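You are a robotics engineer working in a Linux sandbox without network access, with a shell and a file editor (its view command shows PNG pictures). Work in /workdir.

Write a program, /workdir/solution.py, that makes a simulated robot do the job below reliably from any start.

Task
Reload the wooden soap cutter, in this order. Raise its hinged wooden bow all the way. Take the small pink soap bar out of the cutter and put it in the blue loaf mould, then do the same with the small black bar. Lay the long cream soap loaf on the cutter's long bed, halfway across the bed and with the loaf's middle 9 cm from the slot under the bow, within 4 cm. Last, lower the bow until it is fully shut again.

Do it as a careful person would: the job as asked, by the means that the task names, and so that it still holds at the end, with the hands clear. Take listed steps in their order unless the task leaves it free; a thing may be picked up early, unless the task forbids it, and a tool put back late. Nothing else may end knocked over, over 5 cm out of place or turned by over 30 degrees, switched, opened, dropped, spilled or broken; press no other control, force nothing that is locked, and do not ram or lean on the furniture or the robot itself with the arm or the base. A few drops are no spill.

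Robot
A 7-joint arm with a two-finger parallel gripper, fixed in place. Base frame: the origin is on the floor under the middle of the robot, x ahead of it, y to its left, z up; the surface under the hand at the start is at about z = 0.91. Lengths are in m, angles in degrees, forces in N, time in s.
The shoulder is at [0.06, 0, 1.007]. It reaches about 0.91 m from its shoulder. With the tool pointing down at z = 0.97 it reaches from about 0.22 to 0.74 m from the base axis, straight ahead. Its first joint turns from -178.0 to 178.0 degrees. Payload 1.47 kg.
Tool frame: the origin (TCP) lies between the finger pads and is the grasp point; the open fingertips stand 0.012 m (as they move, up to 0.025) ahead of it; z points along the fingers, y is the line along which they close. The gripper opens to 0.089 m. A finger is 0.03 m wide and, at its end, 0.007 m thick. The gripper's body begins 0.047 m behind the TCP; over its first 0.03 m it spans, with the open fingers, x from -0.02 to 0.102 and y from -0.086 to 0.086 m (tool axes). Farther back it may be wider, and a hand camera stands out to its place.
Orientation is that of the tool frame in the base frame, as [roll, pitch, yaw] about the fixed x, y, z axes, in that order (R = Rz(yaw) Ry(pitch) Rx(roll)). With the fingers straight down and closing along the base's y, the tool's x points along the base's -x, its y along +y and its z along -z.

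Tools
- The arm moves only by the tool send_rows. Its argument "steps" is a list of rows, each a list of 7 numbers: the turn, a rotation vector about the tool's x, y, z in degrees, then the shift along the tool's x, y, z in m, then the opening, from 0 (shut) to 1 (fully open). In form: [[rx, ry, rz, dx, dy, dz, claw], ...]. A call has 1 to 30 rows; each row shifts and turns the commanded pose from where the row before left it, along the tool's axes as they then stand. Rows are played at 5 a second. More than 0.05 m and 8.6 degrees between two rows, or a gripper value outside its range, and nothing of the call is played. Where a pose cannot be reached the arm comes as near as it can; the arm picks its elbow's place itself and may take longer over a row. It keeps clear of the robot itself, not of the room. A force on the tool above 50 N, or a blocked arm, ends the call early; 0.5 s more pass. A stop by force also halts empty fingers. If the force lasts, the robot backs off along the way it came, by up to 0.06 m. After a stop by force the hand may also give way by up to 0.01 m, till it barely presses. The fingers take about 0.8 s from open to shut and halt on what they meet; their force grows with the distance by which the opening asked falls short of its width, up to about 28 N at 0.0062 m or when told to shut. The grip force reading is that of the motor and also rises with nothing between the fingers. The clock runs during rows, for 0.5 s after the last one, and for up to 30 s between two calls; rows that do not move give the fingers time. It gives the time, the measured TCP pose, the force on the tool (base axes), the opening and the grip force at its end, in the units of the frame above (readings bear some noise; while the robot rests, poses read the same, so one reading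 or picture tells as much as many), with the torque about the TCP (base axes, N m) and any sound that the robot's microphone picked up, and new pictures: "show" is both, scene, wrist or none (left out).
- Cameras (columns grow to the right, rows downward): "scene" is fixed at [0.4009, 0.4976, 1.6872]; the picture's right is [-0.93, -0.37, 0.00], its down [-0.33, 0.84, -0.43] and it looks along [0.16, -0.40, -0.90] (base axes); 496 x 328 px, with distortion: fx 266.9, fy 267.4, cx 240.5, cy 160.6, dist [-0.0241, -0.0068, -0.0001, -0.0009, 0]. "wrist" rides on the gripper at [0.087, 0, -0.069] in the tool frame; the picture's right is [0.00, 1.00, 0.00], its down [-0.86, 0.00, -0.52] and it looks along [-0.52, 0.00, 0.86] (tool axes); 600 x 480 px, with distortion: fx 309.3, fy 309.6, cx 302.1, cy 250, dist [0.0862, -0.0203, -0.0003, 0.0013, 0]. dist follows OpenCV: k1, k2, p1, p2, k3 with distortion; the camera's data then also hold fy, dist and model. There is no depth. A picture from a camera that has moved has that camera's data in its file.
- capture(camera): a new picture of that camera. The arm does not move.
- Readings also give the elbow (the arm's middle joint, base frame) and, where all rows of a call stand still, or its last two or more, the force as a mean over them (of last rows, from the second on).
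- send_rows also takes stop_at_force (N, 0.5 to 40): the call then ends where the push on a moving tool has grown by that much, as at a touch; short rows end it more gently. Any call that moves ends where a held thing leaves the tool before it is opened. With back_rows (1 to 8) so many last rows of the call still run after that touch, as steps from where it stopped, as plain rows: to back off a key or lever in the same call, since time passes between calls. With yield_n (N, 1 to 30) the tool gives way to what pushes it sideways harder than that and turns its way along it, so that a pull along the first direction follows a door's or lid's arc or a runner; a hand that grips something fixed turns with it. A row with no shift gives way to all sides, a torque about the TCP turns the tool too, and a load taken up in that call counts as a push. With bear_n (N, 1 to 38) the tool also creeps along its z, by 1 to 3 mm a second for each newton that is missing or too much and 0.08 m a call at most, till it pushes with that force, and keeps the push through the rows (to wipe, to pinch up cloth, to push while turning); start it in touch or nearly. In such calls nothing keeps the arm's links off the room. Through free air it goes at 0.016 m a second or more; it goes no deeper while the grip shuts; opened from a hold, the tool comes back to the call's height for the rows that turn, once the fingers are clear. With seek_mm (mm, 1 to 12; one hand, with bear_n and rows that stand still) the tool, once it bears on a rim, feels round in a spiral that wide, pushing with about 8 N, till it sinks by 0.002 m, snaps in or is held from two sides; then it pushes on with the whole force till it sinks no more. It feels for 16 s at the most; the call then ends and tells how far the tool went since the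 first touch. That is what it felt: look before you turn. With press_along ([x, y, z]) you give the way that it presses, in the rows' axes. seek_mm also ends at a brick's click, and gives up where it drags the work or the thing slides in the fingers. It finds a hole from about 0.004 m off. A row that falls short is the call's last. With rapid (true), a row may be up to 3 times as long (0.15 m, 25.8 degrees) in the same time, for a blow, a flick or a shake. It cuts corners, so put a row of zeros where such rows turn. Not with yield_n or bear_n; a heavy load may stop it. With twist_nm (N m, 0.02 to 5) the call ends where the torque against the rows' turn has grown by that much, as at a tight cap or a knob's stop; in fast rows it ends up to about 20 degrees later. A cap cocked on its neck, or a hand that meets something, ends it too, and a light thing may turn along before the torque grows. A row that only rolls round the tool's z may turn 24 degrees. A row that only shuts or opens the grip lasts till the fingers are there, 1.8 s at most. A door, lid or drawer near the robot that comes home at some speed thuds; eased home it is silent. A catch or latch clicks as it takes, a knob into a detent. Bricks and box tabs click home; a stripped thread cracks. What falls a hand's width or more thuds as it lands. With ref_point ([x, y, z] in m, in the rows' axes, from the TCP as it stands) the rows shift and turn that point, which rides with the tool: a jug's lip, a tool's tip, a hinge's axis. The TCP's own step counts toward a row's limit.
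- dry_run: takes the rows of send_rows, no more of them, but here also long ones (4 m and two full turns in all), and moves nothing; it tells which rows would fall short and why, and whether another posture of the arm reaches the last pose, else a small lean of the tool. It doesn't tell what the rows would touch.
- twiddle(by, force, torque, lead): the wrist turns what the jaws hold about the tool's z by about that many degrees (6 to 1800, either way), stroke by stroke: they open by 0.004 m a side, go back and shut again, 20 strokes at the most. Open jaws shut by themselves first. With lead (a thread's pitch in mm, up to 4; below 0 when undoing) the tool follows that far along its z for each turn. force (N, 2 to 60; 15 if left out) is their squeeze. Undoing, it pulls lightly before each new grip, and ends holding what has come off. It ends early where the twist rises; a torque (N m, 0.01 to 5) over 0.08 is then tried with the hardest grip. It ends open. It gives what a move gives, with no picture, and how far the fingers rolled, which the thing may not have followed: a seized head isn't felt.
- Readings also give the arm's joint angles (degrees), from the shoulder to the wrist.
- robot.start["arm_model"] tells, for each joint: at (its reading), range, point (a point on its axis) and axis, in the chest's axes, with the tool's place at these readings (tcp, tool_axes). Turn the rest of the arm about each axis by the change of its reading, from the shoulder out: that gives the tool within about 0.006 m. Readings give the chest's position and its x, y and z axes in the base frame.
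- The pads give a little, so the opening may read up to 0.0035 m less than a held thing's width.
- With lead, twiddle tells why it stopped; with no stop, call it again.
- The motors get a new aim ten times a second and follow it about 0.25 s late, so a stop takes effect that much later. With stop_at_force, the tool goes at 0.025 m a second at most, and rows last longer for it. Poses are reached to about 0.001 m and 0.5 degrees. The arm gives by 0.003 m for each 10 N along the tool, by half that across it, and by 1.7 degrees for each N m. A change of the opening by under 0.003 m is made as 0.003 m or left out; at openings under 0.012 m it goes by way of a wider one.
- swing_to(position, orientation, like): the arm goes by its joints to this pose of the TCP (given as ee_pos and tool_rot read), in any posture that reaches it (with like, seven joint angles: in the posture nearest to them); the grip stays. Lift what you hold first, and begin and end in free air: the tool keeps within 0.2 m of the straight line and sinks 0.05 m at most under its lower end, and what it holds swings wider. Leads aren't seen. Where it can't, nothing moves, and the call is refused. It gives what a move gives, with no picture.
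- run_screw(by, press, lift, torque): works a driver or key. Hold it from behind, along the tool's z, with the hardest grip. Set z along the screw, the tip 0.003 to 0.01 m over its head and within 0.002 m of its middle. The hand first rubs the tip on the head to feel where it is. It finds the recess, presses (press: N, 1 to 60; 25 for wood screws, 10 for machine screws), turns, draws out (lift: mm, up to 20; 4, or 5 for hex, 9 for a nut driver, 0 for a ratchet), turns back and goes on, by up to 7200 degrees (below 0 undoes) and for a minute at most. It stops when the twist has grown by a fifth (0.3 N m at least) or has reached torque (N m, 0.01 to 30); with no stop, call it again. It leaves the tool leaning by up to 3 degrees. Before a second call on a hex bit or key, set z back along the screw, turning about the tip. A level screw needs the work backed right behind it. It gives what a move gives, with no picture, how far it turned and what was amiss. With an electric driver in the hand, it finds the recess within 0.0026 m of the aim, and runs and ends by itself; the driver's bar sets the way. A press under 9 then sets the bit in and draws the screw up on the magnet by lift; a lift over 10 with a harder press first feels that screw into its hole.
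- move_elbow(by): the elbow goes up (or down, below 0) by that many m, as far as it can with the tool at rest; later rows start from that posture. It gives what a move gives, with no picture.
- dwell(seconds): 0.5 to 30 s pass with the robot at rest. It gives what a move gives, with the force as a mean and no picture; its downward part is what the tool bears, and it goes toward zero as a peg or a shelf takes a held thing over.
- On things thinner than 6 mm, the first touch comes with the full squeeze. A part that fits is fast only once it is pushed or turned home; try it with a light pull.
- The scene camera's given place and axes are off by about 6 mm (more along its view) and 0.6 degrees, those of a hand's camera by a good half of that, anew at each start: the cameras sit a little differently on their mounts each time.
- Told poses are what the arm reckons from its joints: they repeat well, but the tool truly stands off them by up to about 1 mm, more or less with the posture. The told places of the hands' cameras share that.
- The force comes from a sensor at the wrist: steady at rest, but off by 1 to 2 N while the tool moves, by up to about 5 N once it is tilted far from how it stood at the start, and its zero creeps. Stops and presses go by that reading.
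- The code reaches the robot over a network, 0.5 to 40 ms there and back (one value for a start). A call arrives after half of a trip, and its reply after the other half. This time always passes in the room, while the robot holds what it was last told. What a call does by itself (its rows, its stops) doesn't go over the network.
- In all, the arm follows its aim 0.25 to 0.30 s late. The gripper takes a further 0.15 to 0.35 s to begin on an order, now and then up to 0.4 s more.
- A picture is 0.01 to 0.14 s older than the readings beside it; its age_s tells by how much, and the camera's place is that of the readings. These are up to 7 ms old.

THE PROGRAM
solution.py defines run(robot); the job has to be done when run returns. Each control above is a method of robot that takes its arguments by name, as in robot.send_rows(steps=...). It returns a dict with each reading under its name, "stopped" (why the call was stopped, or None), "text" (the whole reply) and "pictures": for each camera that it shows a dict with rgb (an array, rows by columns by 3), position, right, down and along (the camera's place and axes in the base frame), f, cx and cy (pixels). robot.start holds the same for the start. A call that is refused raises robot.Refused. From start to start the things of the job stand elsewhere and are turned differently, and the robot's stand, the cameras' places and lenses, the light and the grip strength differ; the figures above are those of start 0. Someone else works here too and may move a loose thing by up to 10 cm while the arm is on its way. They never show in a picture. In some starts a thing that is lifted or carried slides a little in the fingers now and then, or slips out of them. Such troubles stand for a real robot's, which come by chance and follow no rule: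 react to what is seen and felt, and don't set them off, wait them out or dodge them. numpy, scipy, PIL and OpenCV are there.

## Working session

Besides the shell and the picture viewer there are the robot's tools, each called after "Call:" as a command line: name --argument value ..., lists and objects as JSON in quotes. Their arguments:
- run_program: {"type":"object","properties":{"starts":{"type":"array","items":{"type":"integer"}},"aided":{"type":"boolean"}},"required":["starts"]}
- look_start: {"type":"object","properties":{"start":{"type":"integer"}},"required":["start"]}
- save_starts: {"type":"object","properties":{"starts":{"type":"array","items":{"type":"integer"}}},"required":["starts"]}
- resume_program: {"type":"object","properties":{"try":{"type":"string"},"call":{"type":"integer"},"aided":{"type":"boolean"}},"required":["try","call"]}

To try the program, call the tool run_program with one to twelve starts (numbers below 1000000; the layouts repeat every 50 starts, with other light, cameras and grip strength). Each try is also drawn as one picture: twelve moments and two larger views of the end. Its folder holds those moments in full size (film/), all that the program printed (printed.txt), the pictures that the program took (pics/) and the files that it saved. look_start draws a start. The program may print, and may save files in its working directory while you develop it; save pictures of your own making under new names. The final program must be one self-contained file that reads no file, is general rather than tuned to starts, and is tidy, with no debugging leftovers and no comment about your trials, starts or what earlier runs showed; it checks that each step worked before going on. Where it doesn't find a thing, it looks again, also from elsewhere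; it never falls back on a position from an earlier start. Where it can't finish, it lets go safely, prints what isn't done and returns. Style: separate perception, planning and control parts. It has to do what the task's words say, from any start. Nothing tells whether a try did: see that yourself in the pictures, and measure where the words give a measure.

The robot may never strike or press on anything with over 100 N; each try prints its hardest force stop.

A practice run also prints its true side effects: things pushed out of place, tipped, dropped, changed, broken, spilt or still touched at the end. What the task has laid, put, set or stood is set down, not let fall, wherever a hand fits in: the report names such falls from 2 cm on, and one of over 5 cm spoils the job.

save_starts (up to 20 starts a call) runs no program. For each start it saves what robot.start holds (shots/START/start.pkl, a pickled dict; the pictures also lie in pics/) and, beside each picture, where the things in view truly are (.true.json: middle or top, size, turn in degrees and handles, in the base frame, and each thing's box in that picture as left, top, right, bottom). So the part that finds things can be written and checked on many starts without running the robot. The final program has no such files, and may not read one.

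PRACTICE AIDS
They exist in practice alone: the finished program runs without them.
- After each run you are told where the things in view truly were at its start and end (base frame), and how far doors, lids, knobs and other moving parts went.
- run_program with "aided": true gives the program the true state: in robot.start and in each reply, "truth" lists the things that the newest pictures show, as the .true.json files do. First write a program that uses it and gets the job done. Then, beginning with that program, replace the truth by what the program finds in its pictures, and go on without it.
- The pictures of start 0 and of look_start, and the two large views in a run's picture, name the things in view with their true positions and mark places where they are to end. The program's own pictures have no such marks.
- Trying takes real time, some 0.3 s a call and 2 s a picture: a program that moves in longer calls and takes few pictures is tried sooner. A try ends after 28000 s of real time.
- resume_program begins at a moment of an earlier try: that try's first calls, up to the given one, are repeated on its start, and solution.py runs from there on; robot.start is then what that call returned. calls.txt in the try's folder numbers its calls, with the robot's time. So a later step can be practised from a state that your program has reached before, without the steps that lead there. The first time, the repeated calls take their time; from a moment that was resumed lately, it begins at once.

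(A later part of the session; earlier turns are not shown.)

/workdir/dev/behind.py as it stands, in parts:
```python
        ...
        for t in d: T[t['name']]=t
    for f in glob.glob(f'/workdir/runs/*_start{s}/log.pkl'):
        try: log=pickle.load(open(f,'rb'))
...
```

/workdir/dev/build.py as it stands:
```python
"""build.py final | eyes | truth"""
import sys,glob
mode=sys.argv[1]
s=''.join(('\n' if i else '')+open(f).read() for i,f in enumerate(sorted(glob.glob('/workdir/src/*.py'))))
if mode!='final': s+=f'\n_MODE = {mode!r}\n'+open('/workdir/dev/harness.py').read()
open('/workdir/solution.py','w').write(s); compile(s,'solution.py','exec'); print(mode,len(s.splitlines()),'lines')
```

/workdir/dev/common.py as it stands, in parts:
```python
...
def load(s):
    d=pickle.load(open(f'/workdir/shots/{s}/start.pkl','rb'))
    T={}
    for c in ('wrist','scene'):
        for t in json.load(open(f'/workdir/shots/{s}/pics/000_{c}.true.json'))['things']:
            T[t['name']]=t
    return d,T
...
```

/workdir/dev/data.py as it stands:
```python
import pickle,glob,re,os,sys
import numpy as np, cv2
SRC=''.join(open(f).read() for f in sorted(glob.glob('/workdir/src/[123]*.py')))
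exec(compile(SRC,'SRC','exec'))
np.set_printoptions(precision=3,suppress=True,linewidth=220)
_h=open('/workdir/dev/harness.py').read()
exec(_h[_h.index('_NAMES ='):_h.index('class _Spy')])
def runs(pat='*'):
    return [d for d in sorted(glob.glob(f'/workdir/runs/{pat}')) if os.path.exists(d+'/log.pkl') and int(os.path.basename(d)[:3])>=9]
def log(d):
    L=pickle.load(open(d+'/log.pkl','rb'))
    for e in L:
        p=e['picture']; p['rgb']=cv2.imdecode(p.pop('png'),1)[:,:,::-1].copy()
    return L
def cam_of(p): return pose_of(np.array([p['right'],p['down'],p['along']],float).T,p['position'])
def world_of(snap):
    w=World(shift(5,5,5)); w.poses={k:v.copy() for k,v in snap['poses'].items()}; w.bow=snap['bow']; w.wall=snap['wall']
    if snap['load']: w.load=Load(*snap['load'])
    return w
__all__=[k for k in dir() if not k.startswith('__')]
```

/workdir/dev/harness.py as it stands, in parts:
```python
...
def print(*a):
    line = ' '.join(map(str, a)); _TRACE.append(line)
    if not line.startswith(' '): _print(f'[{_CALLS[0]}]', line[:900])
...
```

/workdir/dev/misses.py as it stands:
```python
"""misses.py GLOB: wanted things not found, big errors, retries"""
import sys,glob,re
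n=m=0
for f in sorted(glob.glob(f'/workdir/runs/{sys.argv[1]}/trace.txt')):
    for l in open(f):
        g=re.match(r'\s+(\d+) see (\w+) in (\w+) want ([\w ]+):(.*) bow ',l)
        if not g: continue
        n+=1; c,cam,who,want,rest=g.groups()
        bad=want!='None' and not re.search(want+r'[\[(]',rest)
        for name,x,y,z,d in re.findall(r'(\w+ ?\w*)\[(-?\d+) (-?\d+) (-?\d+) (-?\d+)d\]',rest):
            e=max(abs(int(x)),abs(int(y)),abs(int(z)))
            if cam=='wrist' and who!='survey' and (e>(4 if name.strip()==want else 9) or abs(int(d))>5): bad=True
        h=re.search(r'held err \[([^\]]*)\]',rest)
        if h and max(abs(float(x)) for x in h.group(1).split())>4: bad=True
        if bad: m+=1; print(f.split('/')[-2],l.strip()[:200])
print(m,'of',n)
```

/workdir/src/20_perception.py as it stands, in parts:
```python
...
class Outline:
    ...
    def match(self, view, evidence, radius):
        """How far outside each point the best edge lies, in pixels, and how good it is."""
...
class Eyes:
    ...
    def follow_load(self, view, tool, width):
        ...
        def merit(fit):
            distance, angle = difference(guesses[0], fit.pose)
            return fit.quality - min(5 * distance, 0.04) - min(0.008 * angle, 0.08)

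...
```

View /workdir/view/a.png

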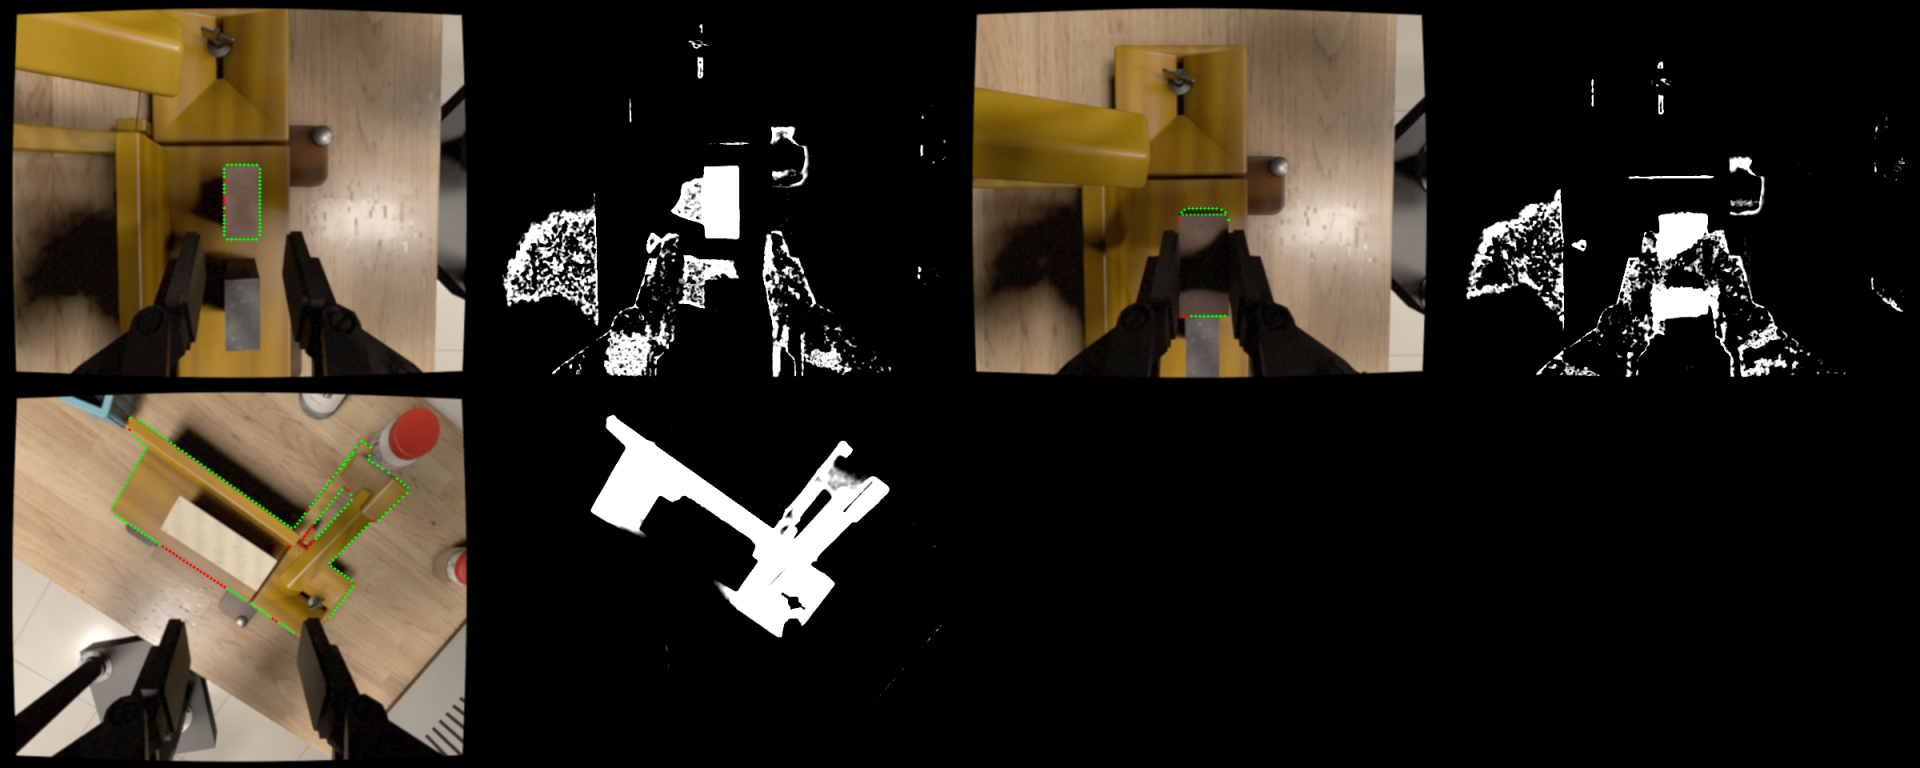

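```bash
cd /workdir && sed -i 's/fit.quality - min(5 \* distance, 0.04) - min(0.008 \* angle, 0.08)/fit.quality - min(12 * distance, 0.1) - min(0.012 * angle, 0.1)/' src/20_perception.py && cd dev && python3 held.py '01[0-3]*' | grep -v "pivot \[" ; cd .. && python3 dev/build.py eyes
```

```text
010_start33 52 pink bar sag [-1.  0. -1.] 5 cpu 0.1
013_start8 57 pink bar sag [-5.  0.  3.] 4 cpu 0.1
013_start8 59 pink bar sag [-5. -0.  2.] 0 cpu 0.1
013_start9 85 black bar real [0. 0. 0.] 5 cpu 0.2
('black bar', 'pivot') 56 67
('black bar', 'real') 66 67
('black bar', 'sag') 67 67
('loaf', 'pivot') 60 63
('loaf', 'real') 63 63
('loaf', 'sag') 63 63
('pink bar', 'pivot') 49 60
('pink bar', 'real') 60 60
('pink bar', 'sag') 57 60
eyes 1624 lines
```

Call:
run_program --starts '[9,0,2,4,5,6,7,10,12,14,15,16]' --aided true

```text
start 9: the program ran to its end; ended at 325 s after 146 calls; force stops 0; side effects: none; picture: runs/014_start9/film.png
truly, at the start (base frame, m): cutter bow middle [0.475, 0.392, 1.029], turned to -0.0 degrees (shut 0.0, open 68.0); pink clay soap bar middle [0.425, 0.421, 0.985], turned -135.0 degrees; silicone loaf mould middle [0.124, 0.627, 0.945], turned -64.0 degrees; charcoal soap bar middle [0.368, 0.477, 0.985], turned -135.0 degrees; oat soap loaf middle [0.218, 0.315, 0.939], turned -56.0 degrees; soap cutter bed top [0.425, 0.421, 0.956], turned -45.0 degrees; wooden soap cutter middle [0.421, 0.44, 0.968], turned -45.0 degrees
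truly, at the end (base frame, m): cutter bow middle [0.475, 0.392, 1.029], turned to -0.0 degrees (shut 0.0, open 68.0); pink clay soap bar middle [0.11, 0.662, 0.944], turned -154.0 degrees; silicone loaf mould middle [0.123, 0.629, 0.945], turned -65.0 degrees; charcoal soap bar middle [0.142, 0.6, 0.944], turned -154.0 degrees; oat soap loaf middle [0.404, 0.456, 0.985], turned 135.0 degrees; soap cutter bed top [0.425, 0.421, 0.956], turned -45.0 degrees; wing nut middle [0.539, 0.334, 0.964], turned to 0.0 degrees (shut 0.0, open 360.0); wooden soap cutter middle [0.421, 0.44, 0.968], turned -45.0 degrees
truly, parts that move: cutter bow turns from 0 (shut) to 68 (open) degrees: -0 at the start, -0 to 68 on the way, -0 at the end; wing nut turns from 0 (shut) to 360 (open) degrees: 0 at the start, 0 to 0 on the way, 0 at the end; dial turns from 0 (shut) to 355 (open) degrees: 0 at the start, 0 to 0 on the way, 0 at the end
[145] The cutter is reloaded.

start 0: the program ran to its end; ended at 316 s after 147 calls; force stops 0; side effects: none; picture: runs/014_start0/film.png
truly, at the start (base frame, m): cutter bow middle [0.499, -0.015, 1.029], turned to -0.0 degrees (shut 0.0, open 68.0); pink clay soap bar middle [0.484, 0.042, 0.985], turned 180.0 degrees; silicone loaf mould middle [0.579, 0.395, 0.945], turned -27.0 degrees; charcoal soap bar middle [0.484, 0.122, 0.985], turned 180.0 degrees; oat soap loaf middle [0.364, 0.355, 0.939], turned -118.0 degrees; soap cutter bed top [0.484, 0.042, 0.956], turned -90.0 degrees; wooden soap cutter middle [0.495, 0.058, 0.968], turned -90.0 degrees
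truly, at the end (base frame, m): cutter bow middle [0.498, -0.014, 1.029], turned to -0.0 degrees (shut 0.0, open 68.0); pink clay soap bar middle [0.61, 0.381, 0.944], turned -117.0 degrees; silicone loaf mould middle [0.578, 0.395, 0.945], turned -27.0 degrees; charcoal soap bar middle [0.543, 0.406, 0.944], turned -118.0 degrees; oat soap loaf middle [0.494, 0.08, 0.985], turned -91.0 degrees; soap cutter bed top [0.484, 0.043, 0.956], turned -90.0 degrees; wooden soap cutter middle [0.494, 0.059, 0.968], turned -90.0 degrees; lid middle [0.75, 0.18, 1.177], turned -90.0 degrees; lid middle [0.75, 0.32, 1.191], turned -90.0 degrees
truly, parts that move: cutter bow turns from 0 (shut) to 68 (open) degrees: -0 at the start, -0 to 68 on the way, -0 at the end; wing nut turns from 0 (shut) to 360 (open) degrees: 0 at the start, 0 to 0 on the way, 0 at the end; tap lever turns from 0 (shut) to 40 (open) degrees: -0 at the start, -0 to -0 on the way, -0 at the end; tap spout turns from 0 (shut) to 60 (open) degrees: 0 at the start, 0 to 0 on the way, 0 at the end; dial turns from 0 (shut) to 355 (open) degrees: 0 at the start, 0 to 0 on the way, 0 at the end
[146] The cutter is reloaded.

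start 2: the program ran to its end; ended at 318 s after 151 calls; force stops 0; side effects: none; picture: runs/014_start2/film.png
truly, at the start (base frame, m): cutter bow middle [0.401, 0.317, 1.029], turned to -0.0 degrees (shut 0.0, open 68.0); pink clay soap bar middle [0.351, 0.347, 0.985], turned -135.0 degrees; silicone loaf mould middle [0.091, 0.674, 0.947], turned -42.0 degrees; charcoal soap bar middle [0.294, 0.403, 0.985], turned -135.0 degrees; oat soap loaf middle [0.027, 0.481, 0.939], turned -128.0 degrees; soap cutter bed top [0.351, 0.347, 0.956], turned -45.0 degrees
truly, at the end (base frame, m): cutter bow middle [0.403, 0.319, 1.029], turned to -0.0 degrees (shut 0.0, open 68.0); pink clay soap bar middle [0.066, 0.703, 0.946], turned -131.0 degrees; silicone loaf mould middle [0.089, 0.675, 0.947], turned -42.0 degrees; charcoal soap bar middle [0.114, 0.65, 0.945], turned -132.0 degrees; oat soap loaf middle [0.331, 0.381, 0.985], turned -44.0 degrees; wing nut middle [0.467, 0.262, 0.964], turned to 0.0 degrees (shut 0.0, open 360.0); wooden soap cutter middle [0.348, 0.367, 0.968], turned -44.0 degrees
truly, parts that move: cutter bow turns from 0 (shut) to 68 (open) degrees: -0 at the start, -0 to 68 on the way, -0 at the end; wing nut turns from 0 (shut) to 360 (open) degrees: 0 at the start, 0 to 0 on the way, 0 at the end; dial turns from 0 (shut) to 355 (open) degrees: 0 at the start, 0 to 0 on the way, 0 at the end
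[150] The cutter is reloaded.

start 4: the program ran to its end; ended at 321 s after 143 calls; force stops 0; side effects: none; picture: runs/014_start4/film.png
truly, at the start (base frame, m): cutter bow middle [0.549, 0.119, 1.029], turned to -0.0 degrees (shut 0.0, open 68.0); pink clay soap bar middle [0.534, 0.176, 0.985], turned 180.0 degrees; silicone loaf mould middle [0.561, 0.486, 0.945], turned -171.0 degrees; charcoal soap bar middle [0.534, 0.256, 0.985], turned 180.0 degrees; oat soap loaf middle [0.338, 0.43, 0.939], turned -138.0 degrees; soap cutter bed top [0.534, 0.176, 0.956], turned -90.0 degrees; wooden soap cutter middle [0.545, 0.192, 0.968], turned -90.0 degrees
truly, at the end (base frame, m): cutter bow middle [0.549, 0.119, 1.029], turned to -0.0 degrees (shut 0.0, open 68.0); pink clay soap bar middle [0.599, 0.496, 0.944], turned -84.0 degrees; silicone loaf mould middle [0.561, 0.486, 0.945], turned -171.0 degrees; charcoal soap bar middle [0.527, 0.483, 0.944], turned -83.0 degrees; oat soap loaf middle [0.544, 0.213, 0.985], turned -90.0 degrees; soap cutter bed top [0.534, 0.176, 0.956], turned -90.0 degrees; wooden soap cutter middle [0.545, 0.192, 0.968], turned -90.0 degrees; wing nut middle [0.553, 0.034, 0.964], turned to -0.0 degrees (shut 0.0, open 360.0)
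truly, parts that move: cutter bow turns from 0 (shut) to 68 (open) degrees: -0 at the start, -0 to 68 on the way, -0 at the end; wing nut turns from 0 (shut) to 360 (open) degrees: 0 at the start, 0 to 0 on the way, -0 at the end; dial turns from 0 (shut) to 355 (open) degrees: 0 at the start, 0 to 0 on the way, 0 at the end
[142] The cutter is reloaded.

start 5: the program ran to its end; ended at 363 s after 164 calls; force stops 0; side effects: none; picture: runs/014_start5/film.png
truly, at the start (base frame, m): cutter bow middle [0.335, 0.441, 1.029], turned to -0.0 degrees (shut 0.0, open 68.0); pink clay soap bar middle [0.285, 0.47, 0.985], turned -135.0 degrees; silicone loaf mould middle [0.115, 0.794, 0.945], turned -51.0 degrees; charcoal soap bar middle [0.228, 0.527, 0.985], turned -135.0 degrees; oat soap loaf middle [0.026, 0.688, 0.939], turned 109.0 degrees; soap cutter bed top [0.285, 0.47, 0.956], turned -45.0 degrees; wing nut middle [0.399, 0.383, 0.964], turned to 0.0 degrees (shut 0.0, open 360.0); wooden soap cutter middle [0.281, 0.489, 0.968], turned -45.0 degrees
truly, at the end (base frame, m): cutter bow middle [0.335, 0.441, 1.029], turned to -0.0 degrees (shut 0.0, open 68.0); pink clay soap bar middle [0.093, 0.827, 0.944], turned -133.0 degrees; silicone loaf mould middle [0.115, 0.794, 0.945], turned -51.0 degrees; charcoal soap bar middle [0.136, 0.769, 0.944], turned -139.0 degrees; oat soap loaf middle [0.262, 0.507, 0.985], turned -46.0 degrees; wing nut middle [0.399, 0.383, 0.964], turned to 0.0 degrees (shut 0.0, open 360.0); microwave door middle [0.574, -0.11, 1.051], turned to 0.0 degrees (shut 0.0, open 100.0)
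truly, parts that move: cutter bow turns from 0 (shut) to 68 (open) degrees: -0 at the start, -0 to 68 on the way, -0 at the end; wing nut turns from 0 (shut) to 360 (open) degrees: 0 at the start, 0 to 0 on the way, 0 at the end; dial turns from 0 (shut) to 355 (open) degrees: 0 at the start, 0 to 0 on the way, 0 at the end; tap lever turns from 0 (shut) to 40 (open) degrees: -0 at the start, -0 to -0 on the way, -0 at the end; microwave door turns from 0 (shut) to 100 (open) degrees: 0 at the start, 0 to 0 on the way, 0 at the end
[99] Trying again: the loaf slipped out of the fingers.
[163] The cutter is reloaded.

start 6: the program ran to its end; ended at 321 s after 145 calls; force stops 0; side effects: none; picture: runs/014_start6/film.png
truly, at the start (base frame, m): cutter bow middle [0.549, 0.096, 1.029], turned to -0.0 degrees (shut 0.0, open 68.0); pink clay soap bar middle [0.534, 0.153, 0.985], turned 180.0 degrees; silicone loaf mould middle [0.631, 0.466, 0.945], turned -162.0 degrees; charcoal soap bar middle [0.534, 0.233, 0.985], turned 180.0 degrees; oat soap loaf middle [0.351, 0.451, 0.939], turned -125.0 degrees; soap cutter bed top [0.534, 0.153, 0.956], turned -90.0 degrees
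truly, at the end (base frame, m): cutter bow middle [0.55, 0.096, 1.029], turned to -0.0 degrees (shut 0.0, open 68.0); pink clay soap bar middle [0.673, 0.479, 0.944], turned -74.0 degrees; silicone loaf mould middle [0.63, 0.465, 0.945], turned -162.0 degrees; charcoal soap bar middle [0.601, 0.454, 0.944], turned -77.0 degrees; oat soap loaf middle [0.545, 0.191, 0.985], turned -90.0 degrees; soap cutter bed top [0.535, 0.153, 0.956], turned -90.0 degrees; wooden soap cutter middle [0.546, 0.169, 0.968], turned -90.0 degrees; wing nut middle [0.555, 0.011, 0.964], turned to 0.0 degrees (shut 0.0, open 360.0)
truly, parts that move: cutter bow turns from 0 (shut) to 68 (open) degrees: -0 at the start, -0 to 68 on the way, -0 at the end; wing nut turns from 0 (shut) to 360 (open) degrees: 0 at the start, 0 to 0 on the way, 0 at the end; tap spout turns from 0 (shut) to 60 (open) degrees: 0 at the start, 0 to 0 on the way, 0 at the end; tap lever turns from 0 (shut) to 40 (open) degrees: -0 at the start, -0 to -0 on the way, -0 at the end; dial turns from 0 (shut) to 355 (open) degrees: 0 at the start, 0 to 0 on the way, 0 at the end
[144] The cutter is reloaded.

start 7: the program ran to its end; ended at 327 s after 149 calls; force stops 0; side effects: none; picture: runs/014_start7/film.png
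truly, at the start (base frame, m): cutter bow middle [0.531, -0.009, 1.029], turned to -0.0 degrees (shut 0.0, open 68.0); pink clay soap bar middle [0.516, 0.047, 0.985], turned 180.0 degrees; silicone loaf mould middle [0.574, 0.395, 0.945], turned 82.0 degrees; charcoal soap bar middle [0.516, 0.127, 0.985], turned 180.0 degrees; oat soap loaf middle [0.273, 0.166, 0.939], turned 105.0 degrees; soap cutter bed top [0.516, 0.047, 0.956], turned -90.0 degrees; wing nut middle [0.535, -0.095, 0.964], turned to 0.0 degrees (shut 0.0, open 360.0); microwave door middle [0.278, -0.534, 1.051], turned to 0.0 degrees (shut 0.0, open 100.0)
truly, at the end (base frame, m): cutter bow middle [0.532, -0.01, 1.029], turned to -0.0 degrees (shut 0.0, open 68.0); pink clay soap bar middle [0.58, 0.431, 0.944], turned 172.0 degrees; silicone loaf mould middle [0.574, 0.395, 0.945], turned 82.0 degrees; charcoal soap bar middle [0.567, 0.362, 0.944], turned 172.0 degrees; oat soap loaf middle [0.526, 0.084, 0.985], turned -90.0 degrees; soap cutter bed top [0.517, 0.047, 0.956], turned -90.0 degrees; wooden soap cutter middle [0.527, 0.063, 0.968], turned -90.0 degrees; lid middle [0.75, 0.23, 1.177], turned -90.0 degrees
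truly, parts that move: cutter bow turns from 0 (shut) to 68 (open) degrees: -0 at the start, -0 to 68 on the way, -0 at the end; wing nut turns from 0 (shut) to 360 (open) degrees: 0 at the start, 0 to 0 on the way, 0 at the end; microwave door turns from 0 (shut) to 100 (open) degrees: 0 at the start, 0 to 0 on the way, 0 at the end; dial turns from 0 (shut) to 355 (open) degrees: 0 at the start, 0 to 0 on the way, 0 at the end; tap lever turns from 0 (shut) to 40 (open) degrees: -0 at the start, -0 to -0 on the way, -0 at the end; wash counter cupboard door turns from 0 (shut) to 94 (open) degrees: 0 at the start, 0 to 0 on the way, 0 at the end
[148] The cutter is reloaded.

start 10: the program ran to its end; ended at 318 s after 149 calls; force stops 0; side effects: none; picture: runs/014_start10/film.png
truly, at the start (base frame, m): cutter bow middle [0.357, 0.343, 1.029], turned to -0.0 degrees (shut 0.0, open 68.0); pink clay soap bar middle [0.306, 0.373, 0.985], turned -135.0 degrees; silicone loaf mould middle [-0.01, 0.563, 0.945], turned -12.0 degrees; charcoal soap bar middle [0.25, 0.429, 0.985], turned -135.0 degrees; oat soap loaf middle [0.073, 0.356, 0.939], turned 137.0 degrees; soap cutter bed top [0.306, 0.373, 0.956], turned -45.0 degrees; wooden soap cutter middle [0.302, 0.392, 0.968], turned -45.0 degrees
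truly, at the end (base frame, m): cutter bow middle [0.358, 0.344, 1.029], turned to -0.0 degrees (shut 0.0, open 68.0); pink clay soap bar middle [-0.044, 0.577, 0.944], turned -102.0 degrees; silicone loaf mould middle [-0.01, 0.563, 0.945], turned -12.0 degrees; charcoal soap bar middle [0.026, 0.562, 0.944], turned -102.0 degrees; oat soap loaf middle [0.286, 0.408, 0.985], turned 135.0 degrees; wing nut middle [0.422, 0.287, 0.964], turned to 0.0 degrees (shut 0.0, open 360.0); wooden soap cutter middle [0.303, 0.392, 0.968], turned -45.0 degrees
truly, parts that move: cutter bow turns from 0 (shut) to 68 (open) degrees: -0 at the start, -0 to 68 on the way, -0 at the end; wing nut turns from 0 (shut) to 360 (open) degrees: 0 at the start, 0 to 0 on the way, 0 at the end; dial turns from 0 (shut) to 355 (open) degrees: 0 at the start, 0 to 0 on the way, 0 at the end
[148] The cutter is reloaded.

start 12: the program ran to its end; ended at 349 s after 159 calls; force stops 0; side effects: none; picture: runs/014_start12/film.png
truly, at the start (base frame, m): cutter bow middle [0.366, 0.411, 1.029], turned to -0.0 degrees (shut 0.0, open 68.0); pink clay soap bar middle [0.315, 0.44, 0.985], turned -135.0 degrees; silicone loaf mould middle [0.144, 0.721, 0.945], turned 30.0 degrees; charcoal soap bar middle [0.259, 0.496, 0.985], turned -135.0 degrees; oat soap loaf middle [0.04, 0.459, 0.939], turned -39.0 degrees; soap cutter bed top [0.315, 0.44, 0.956], turned -45.0 degrees; wooden soap cutter middle [0.311, 0.459, 0.968], turned -45.0 degrees
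truly, at the end (base frame, m): cutter bow middle [0.366, 0.411, 1.029], turned to -0.0 degrees (shut 0.0, open 68.0); pink clay soap bar middle [0.171, 0.742, 0.944], turned -62.0 degrees; silicone loaf mould middle [0.143, 0.72, 0.945], turned 30.0 degrees; charcoal soap bar middle [0.11, 0.705, 0.944], turned -60.0 degrees; oat soap loaf middle [0.295, 0.474, 0.985], turned -46.0 degrees; soap cutter bed top [0.315, 0.44, 0.956], turned -45.0 degrees; wing nut middle [0.429, 0.353, 0.964], turned to 0.0 degrees (shut 0.0, open 360.0); wooden soap cutter middle [0.311, 0.459, 0.968], turned -45.0 degrees
truly, parts that move: cutter bow turns from 0 (shut) to 68 (open) degrees: -0 at the start, -0 to 68 on the way, -0 at the end; wing nut turns from 0 (shut) to 360 (open) degrees: 0 at the start, 0 to 0 on the way, 0 at the end; dial turns from 0 (shut) to 355 (open) degrees: 0 at the start, 0 to 0 on the way, 0 at the end
[96] Trying again: the loaf slipped out of the fingers.
[158] The cutter is reloaded.

start 14: the program ran to its end; ended at 330 s after 149 calls; force stops 0; side effects: none; picture: runs/014_start14/film.png
truly, at the start (base frame, m): cutter bow middle [0.477, 0.041, 1.029], turned to -0.0 degrees (shut 0.0, open 68.0); pink clay soap bar middle [0.462, 0.097, 0.985], turned -180.0 degrees; silicone loaf mould middle [0.396, 0.529, 0.947], turned -154.0 degrees; charcoal soap bar middle [0.462, 0.177, 0.985], turned -180.0 degrees; oat soap loaf middle [0.308, 0.35, 0.939], turned -90.0 degrees; soap cutter bed top [0.462, 0.097, 0.956], turned -90.0 degrees; wing nut middle [0.481, -0.045, 0.964], turned to 0.0 degrees (shut 0.0, open 360.0); wooden soap cutter middle [0.473, 0.113, 0.968], turned -90.0 degrees
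truly, at the end (base frame, m): cutter bow middle [0.478, 0.04, 1.029], turned to -0.0 degrees (shut 0.0, open 68.0); pink clay soap bar middle [0.43, 0.544, 0.946], turned -64.0 degrees; silicone loaf mould middle [0.396, 0.529, 0.947], turned -154.0 degrees; charcoal soap bar middle [0.371, 0.505, 0.945], turned 116.0 degrees; oat soap loaf middle [0.474, 0.137, 0.985], turned -90.0 degrees; soap cutter bed top [0.463, 0.097, 0.956], turned -90.0 degrees; wooden soap cutter middle [0.473, 0.113, 0.968], turned -90.0 degrees; wing nut middle [0.482, -0.045, 0.964], turned to 0.0 degrees (shut 0.0, open 360.0)
truly, parts that move: cutter bow turns from 0 (shut) to 68 (open) degrees: -0 at the start, -0 to 68 on the way, -0 at the end; wing nut turns from 0 (shut) to 360 (open) degrees: 0 at the start, 0 to 0 on the way, 0 at the end; dial turns from 0 (shut) to 355 (open) degrees: 0 at the start, 0 to 0 on the way, 0 at the end
[148] The cutter is reloaded.

start 15: the program ran to its end; ended at 355 s after 161 calls; force stops 0; side effects: none; picture: runs/014_start15/film.png
truly, at the start (base frame, m): cutter bow middle [0.441, -0.015, 1.029], turned to -0.0 degrees (shut 0.0, open 68.0); pink clay soap bar middle [0.427, 0.044, 0.985], turned 180.0 degrees; silicone loaf mould middle [0.467, 0.37, 0.945], turned -33.0 degrees; charcoal soap bar middle [0.426, 0.125, 0.985], turned -180.0 degrees; oat soap loaf middle [0.272, 0.3, 0.939], turned -90.0 degrees; soap cutter bed top [0.425, 0.041, 0.956], turned -89.0 degrees
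truly, at the end (base frame, m): cutter bow middle [0.442, -0.015, 1.029], turned to -0.0 degrees (shut 0.0, open 68.0); pink clay soap bar middle [0.497, 0.354, 0.944], turned -123.0 degrees; silicone loaf mould middle [0.466, 0.37, 0.945], turned -33.0 degrees; charcoal soap bar middle [0.438, 0.393, 0.944], turned -124.0 degrees; oat soap loaf middle [0.435, 0.079, 0.985], turned -89.0 degrees; wooden soap cutter middle [0.436, 0.058, 0.968], turned -89.0 degrees; lid middle [0.75, 0.23, 1.177], turned -90.0 degrees; wing nut middle [0.447, -0.101, 0.964], turned to 0.0 degrees (shut 0.0, open 360.0)
truly, parts that move: cutter bow turns from 0 (shut) to 68 (open) degrees: -0 at the start, -0 to 68 on the way, -0 at the end; wing nut turns from 0 (shut) to 360 (open) degrees: 0 at the start, 0 to 0 on the way, 0 at the end; dial turns from 0 (shut) to 355 (open) degrees: 0 at the start, 0 to 0 on the way, 0 at the end
[74] Trying again: the black bar slipped out of the fingers.
[160] The cutter is reloaded.

start 16: the program ran to its end; ended at 321 s after 150 calls; force stops 0; side effects: none; picture: runs/014_start16/film.png
truly, at the start (base frame, m): cutter bow middle [0.381, 0.297, 1.029], turned to -0.0 degrees (shut 0.0, open 68.0); pink clay soap bar middle [0.33, 0.326, 0.985], turned -135.0 degrees; silicone loaf mould middle [0.209, 0.651, 0.945], turned 8.0 degrees; charcoal soap bar middle [0.274, 0.383, 0.985], turned -135.0 degrees; oat soap loaf middle [0.09, 0.502, 0.939], turned -145.0 degrees; soap cutter bed top [0.33, 0.326, 0.956], turned -45.0 degrees
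truly, at the end (base frame, m): cutter bow middle [0.38, 0.297, 1.029], turned to -0.0 degrees (shut 0.0, open 68.0); pink clay soap bar middle [0.241, 0.658, 0.944], turned -83.0 degrees; silicone loaf mould middle [0.207, 0.65, 0.945], turned 8.0 degrees; charcoal soap bar middle [0.171, 0.644, 0.944], turned -83.0 degrees; oat soap loaf middle [0.31, 0.36, 0.985], turned -45.0 degrees; wing nut middle [0.443, 0.239, 0.964], turned to 0.0 degrees (shut 0.0, open 360.0); wooden soap cutter middle [0.325, 0.345, 0.968], turned -45.0 degrees
truly, parts that move: cutter bow turns from 0 (shut) to 68 (open) degrees: -0 at the start, -0 to 68 on the way, -0 at the end; wing nut turns from 0 (shut) to 360 (open) degrees: 0 at the start, 0 to 0 on the way, 0 at the end; dial turns from 0 (shut) to 355 (open) degrees: 0 at the start, 0 to 0 on the way, 0 at the end
[149] The cutter is reloaded.
```

```bash
cd /workdir && cat > dev/nudges.py <<'E'
"""nudges.py GLOB: things that moved between pictures, odd forces, high costs"""
import sys,glob,pickle,re,numpy as np
for d in sorted(glob.glob(f'/workdir/runs/{sys.argv[1]}')):
    try: L=pickle.load(open(d+'/log.pkl','rb'))
    except Exception: continue
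    last={}; out=[]
    for e in L:
        for k,t in e['truth'].items():
            if k in('lid','cutter bow','wing nut') or 'cap' in k or 'centre' not in t or ' soap ' in k and 'cutter' not in k: continue
            if k in last:
                m=np.linalg.norm(np.subtract(t['centre'],last[k][1]['centre']))
                if m>0.0035 or abs(t.get('tilt',0)-last[k][1].get('tilt',0))>2: out.append(f"{k} {1000*m:.0f}mm tilt {t.get('tilt')} @{last[k][0]}-{e['call']}")
            last[k]=(e['call'],t)
    for l in open(d+'/trace.txt'):
        g=re.match(r'\s+(\d+) t\S+ (travel|slide)\S* n\d+ p\[.*?\] F\[(.*?)\]',l)
        if g:
            F=np.array(eval(g.group(3)))
            if np.hypot(*F[:2])>2.2 or F[2]>2.5 or 'stopped' in l and 'left the tool' not in l or 'reach,' in l: out.append(f'call {g.group(1)} {g.group(2)} F{F} {l.split("] ")[-1].strip()[:50]}')
        g=re.match(r'\s+(plan_\w+): .*cost ([\d.]+|inf)',l)
        if g and float(g.group(2))>12: out.append(f'{g.group(1)} {g.group(2)}')
    if out: print(d.split('/')[-1],'; '.join(out))
E
python3 dev/misses.py '014*'; python3 dev/nudges.py '01[234]*'
```

```text
014_start4 4 see wrist in inspect want cutter: black bar[-1 4 -3 -53d] cutter[-1 0 -0 -0d] loaf[1 -2 -0 -0d] pink bar[-1 -2 -3 -53d] bow 0.2/-0.0 cpu 1.3
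014_start4 10 see wrist in inspect want cutter: black bar[-1 4 -3 -53d] cutter[-1 0 -0 -0d] loaf[-0 -0 -0 -0d] pink bar[-1 -2 -3 -53d] bow 0.3/-0.0 cpu 1.4
014_start6 4 see wrist in inspect want cutter: black bar[-0 5 -3 53d] cutter[0 3 -0 0d] loaf[-4 -3 -0 -0d] pink bar[0 2 -0 1d] bow 0.0/-0.0 cpu 1.2
014_start6 10 see wrist in inspect want cutter: black bar[0 5 -3 53d] cutter[1 2 -0 0d] loaf[-0 1 0 -0d] mould[-0 1 -0 -0d] pink bar[1 2 -0 0d] bow 0.1/-0.0 cpu 1.4
014_start7 109 see wrist in inspect want cutter: black bar[1 28 0 -2d] cutter[1 0 0 0d] loaf[-0 1 0 0d] bow 67.9/68.0 cpu 1.8
014_start7 144 see wrist in inspect want mould: black bar[2 18 -0 2d] mould[1 1 0 1d] pink bar[1 1 0 -0d] bow 0.4/-0.0 cpu 0.5
6 of 441
012_start21 plan_route 14.8
012_start29 caustic soda tub 4mm tilt 0 @31-41; caustic soda tub 7mm tilt 0 @48-60
013_start17 distilled water bottle 4mm tilt 0 @33-46; call 14 travel F[-0.1  2.9 -1.5] ; call 16 slide F[-0.4  2.7 -1.6] ; call 23 travel F[-0.3  2.4 -1.4] ; call 25 slide F[-0.3  2.6 -1.6] ; call 32 travel F[-0.4  2.8 -1.6] ; call 34 slide F[-0.7  2.8 -1.6] ; call 118 slide F[-0.3  2.7 -2.1] ; call 141 slide F[-0.3  2.6 -2. ] 
013_start29 wooden soap cutter 6mm tilt 0 @31-45; caustic soda tub 12mm tilt 0 @31-45; caustic soda tub 4mm tilt 0 @48-60
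013_start33 distilled water bottle 4mm tilt 0 @34-47; plan_pick 22.6; plan_set_down 18.4; plan_set_down 16.9; plan_pick 18.0; plan_set_down 14.2; plan_set_down 12.7
013_start39 wooden soap cutter 4mm tilt 0 @31-46
013_start9 wooden soap cutter 7mm tilt 0 @31-49; silicone loaf mould 40mm tilt 2 @81-83; silicone loaf mould 7mm tilt 0 @83-85; call 82 travel F[ 2.2  0.4 -0.6] 
014_start10 call 14 travel F[2.  0.5 3. ] ; call 16 slide F[2.  0.7 3. ] ; call 23 travel F[2.1 0.6 3. ] ; call 25 slide F[2.1 0.7 2.8] ; call 32 travel F[1.9 0.8 3. ] ; call 34 slide F[1.8 0.6 2.8] ; call 118 slide F[2.  0.2 2.9] ; call 127 slide F[2.  0.2 3.4] ; call 140 slide F[2.5 0.1 3.8] ; call 141 travel F[1.2 0.  2.7] ; call 149 travel F[1.6 0.4 4.1] 
014_start14 plan_route 12.4
014_start6 distilled water bottle 5mm tilt 0 @31-43
```

```bash
cd /workdir/dev && python3 - <<'E'
from data import *
L=log(runs('014_start7')[0]); print([(i,e['call']) for i,e in enumerate(L) if e['call'] in (109,144,90,91,92,93,142,146)])
E
cat plantest.py | head -30; grep -n "see.*black" ../runs/014_start7/trace.txt | tail -6 | cut -c1-200
```

```text
[(23, 91), (28, 109), (32, 142), (33, 144), (34, 146)]
import sys,time
from common import load
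from data import *
np.set_printoptions(precision=3,suppress=True,linewidth=200)
BASEX={0:.74,1:.747,3:.754,4:.8,5:.792,6:.79,7:.745,10:.75,11:.746,12:.79,13:.84,14:.79,15:.745,17:.76,18:.79,19:.8,20:.8,21:.75,22:.8,23:.79,24:.84,25:.84,26:.8,27:.84,28:.79,29:.85,30:.84,31:.79,33:.85,34:.74,35:.85,36:.8,37:.745,38:.79,39:.8,2:.75,8:.75,9:.8,16:.75,32:.8}
def truth_world(s):
    d,T=load(s); w=World(shift(*d['pictures']['scene']['position']))
    pk=T['pink clay soap bar']; yaw=pk['yaw']+180
    w.poses[CUTTER]=shift(*T['cutter bow']['pivot'][:2],COUNTER)@turn(Z,yaw)
    for n,k in ((PINK,'pink clay soap bar'),(BLACK,'charcoal soap bar')): w.poses[n]=shift(*T[k]['centre'])@turn(Z,T[k]['yaw'])
    t=T['oat soap loaf']; w.poses[LOAF]=shift(*t['centre'])@turn(Z,t['yaw']+90)
    t=T['silicone loaf mould']; w.poses[MOULD]=shift(*t['centre'][:2],COUNTER)@turn(Z,t['yaw']+90)
    w.wall=turn(Z,round(wrap(yaw)/45)*45)@shift(BASEX[s]+0.095,0,COUNTER)
    return w
if __name__=='__main__':
  for s in range(40):
    w=truth_world(s); w.wall=w.wall@shift(-0.01); out=f'{s}: '
    for a,b in ((0,24),(24,47),(47,68)):
        g,c=plan_stroke(w,a,b); out+=f'[{np.degrees(np.arccos(-(turn(Y,a)@g)[2,2])):.0f} {g[0,3]:.3f} {g[2,3]:.3f} c{c:.1f}]'
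    if c>1: print(out,(inverse(w.wall)@w.poses[CUTTER])[0,3].round(3),flush=True)
91:    70 see wrist in inspect want black bar: black bar[0 0 0 0d] cutter[0 1 0 0d] loaf[0 1 0 -0d] bow 67.9/68.0 cpu 1.3
96:    73 see wrist in approach want black bar: black bar[0 0 0 1d] loaf[0 1 0 -0d] bow 67.9/68.0 cpu 1.0
113:    86 see wrist in inspect want mould: black bar[0 1 -0 0d] mould[1 2 0 0d] pink bar[1 1 0 -0d] bow 67.9/68.0 cpu 0.4
145:    109 see wrist in inspect want cutter: black bar[1 28 0 -2d] cutter[1 0 0 0d] loaf[-0 1 0 0d] bow 67.9/68.0 cpu 1.8
188:    144 see wrist in inspect want mould: black bar[2 18 -0 2d] mould[1 1 0 1d] pink bar[1 1 0 -0d] bow 0.4/-0.0 cpu 0.5
191:    146 see wrist in inspect want mould: black bar[-0 1 0 -0d] mould[0 2 0 1d] pink bar[1 1 0 -0d] bow 0.4/-0.0 cpu 2.2
```

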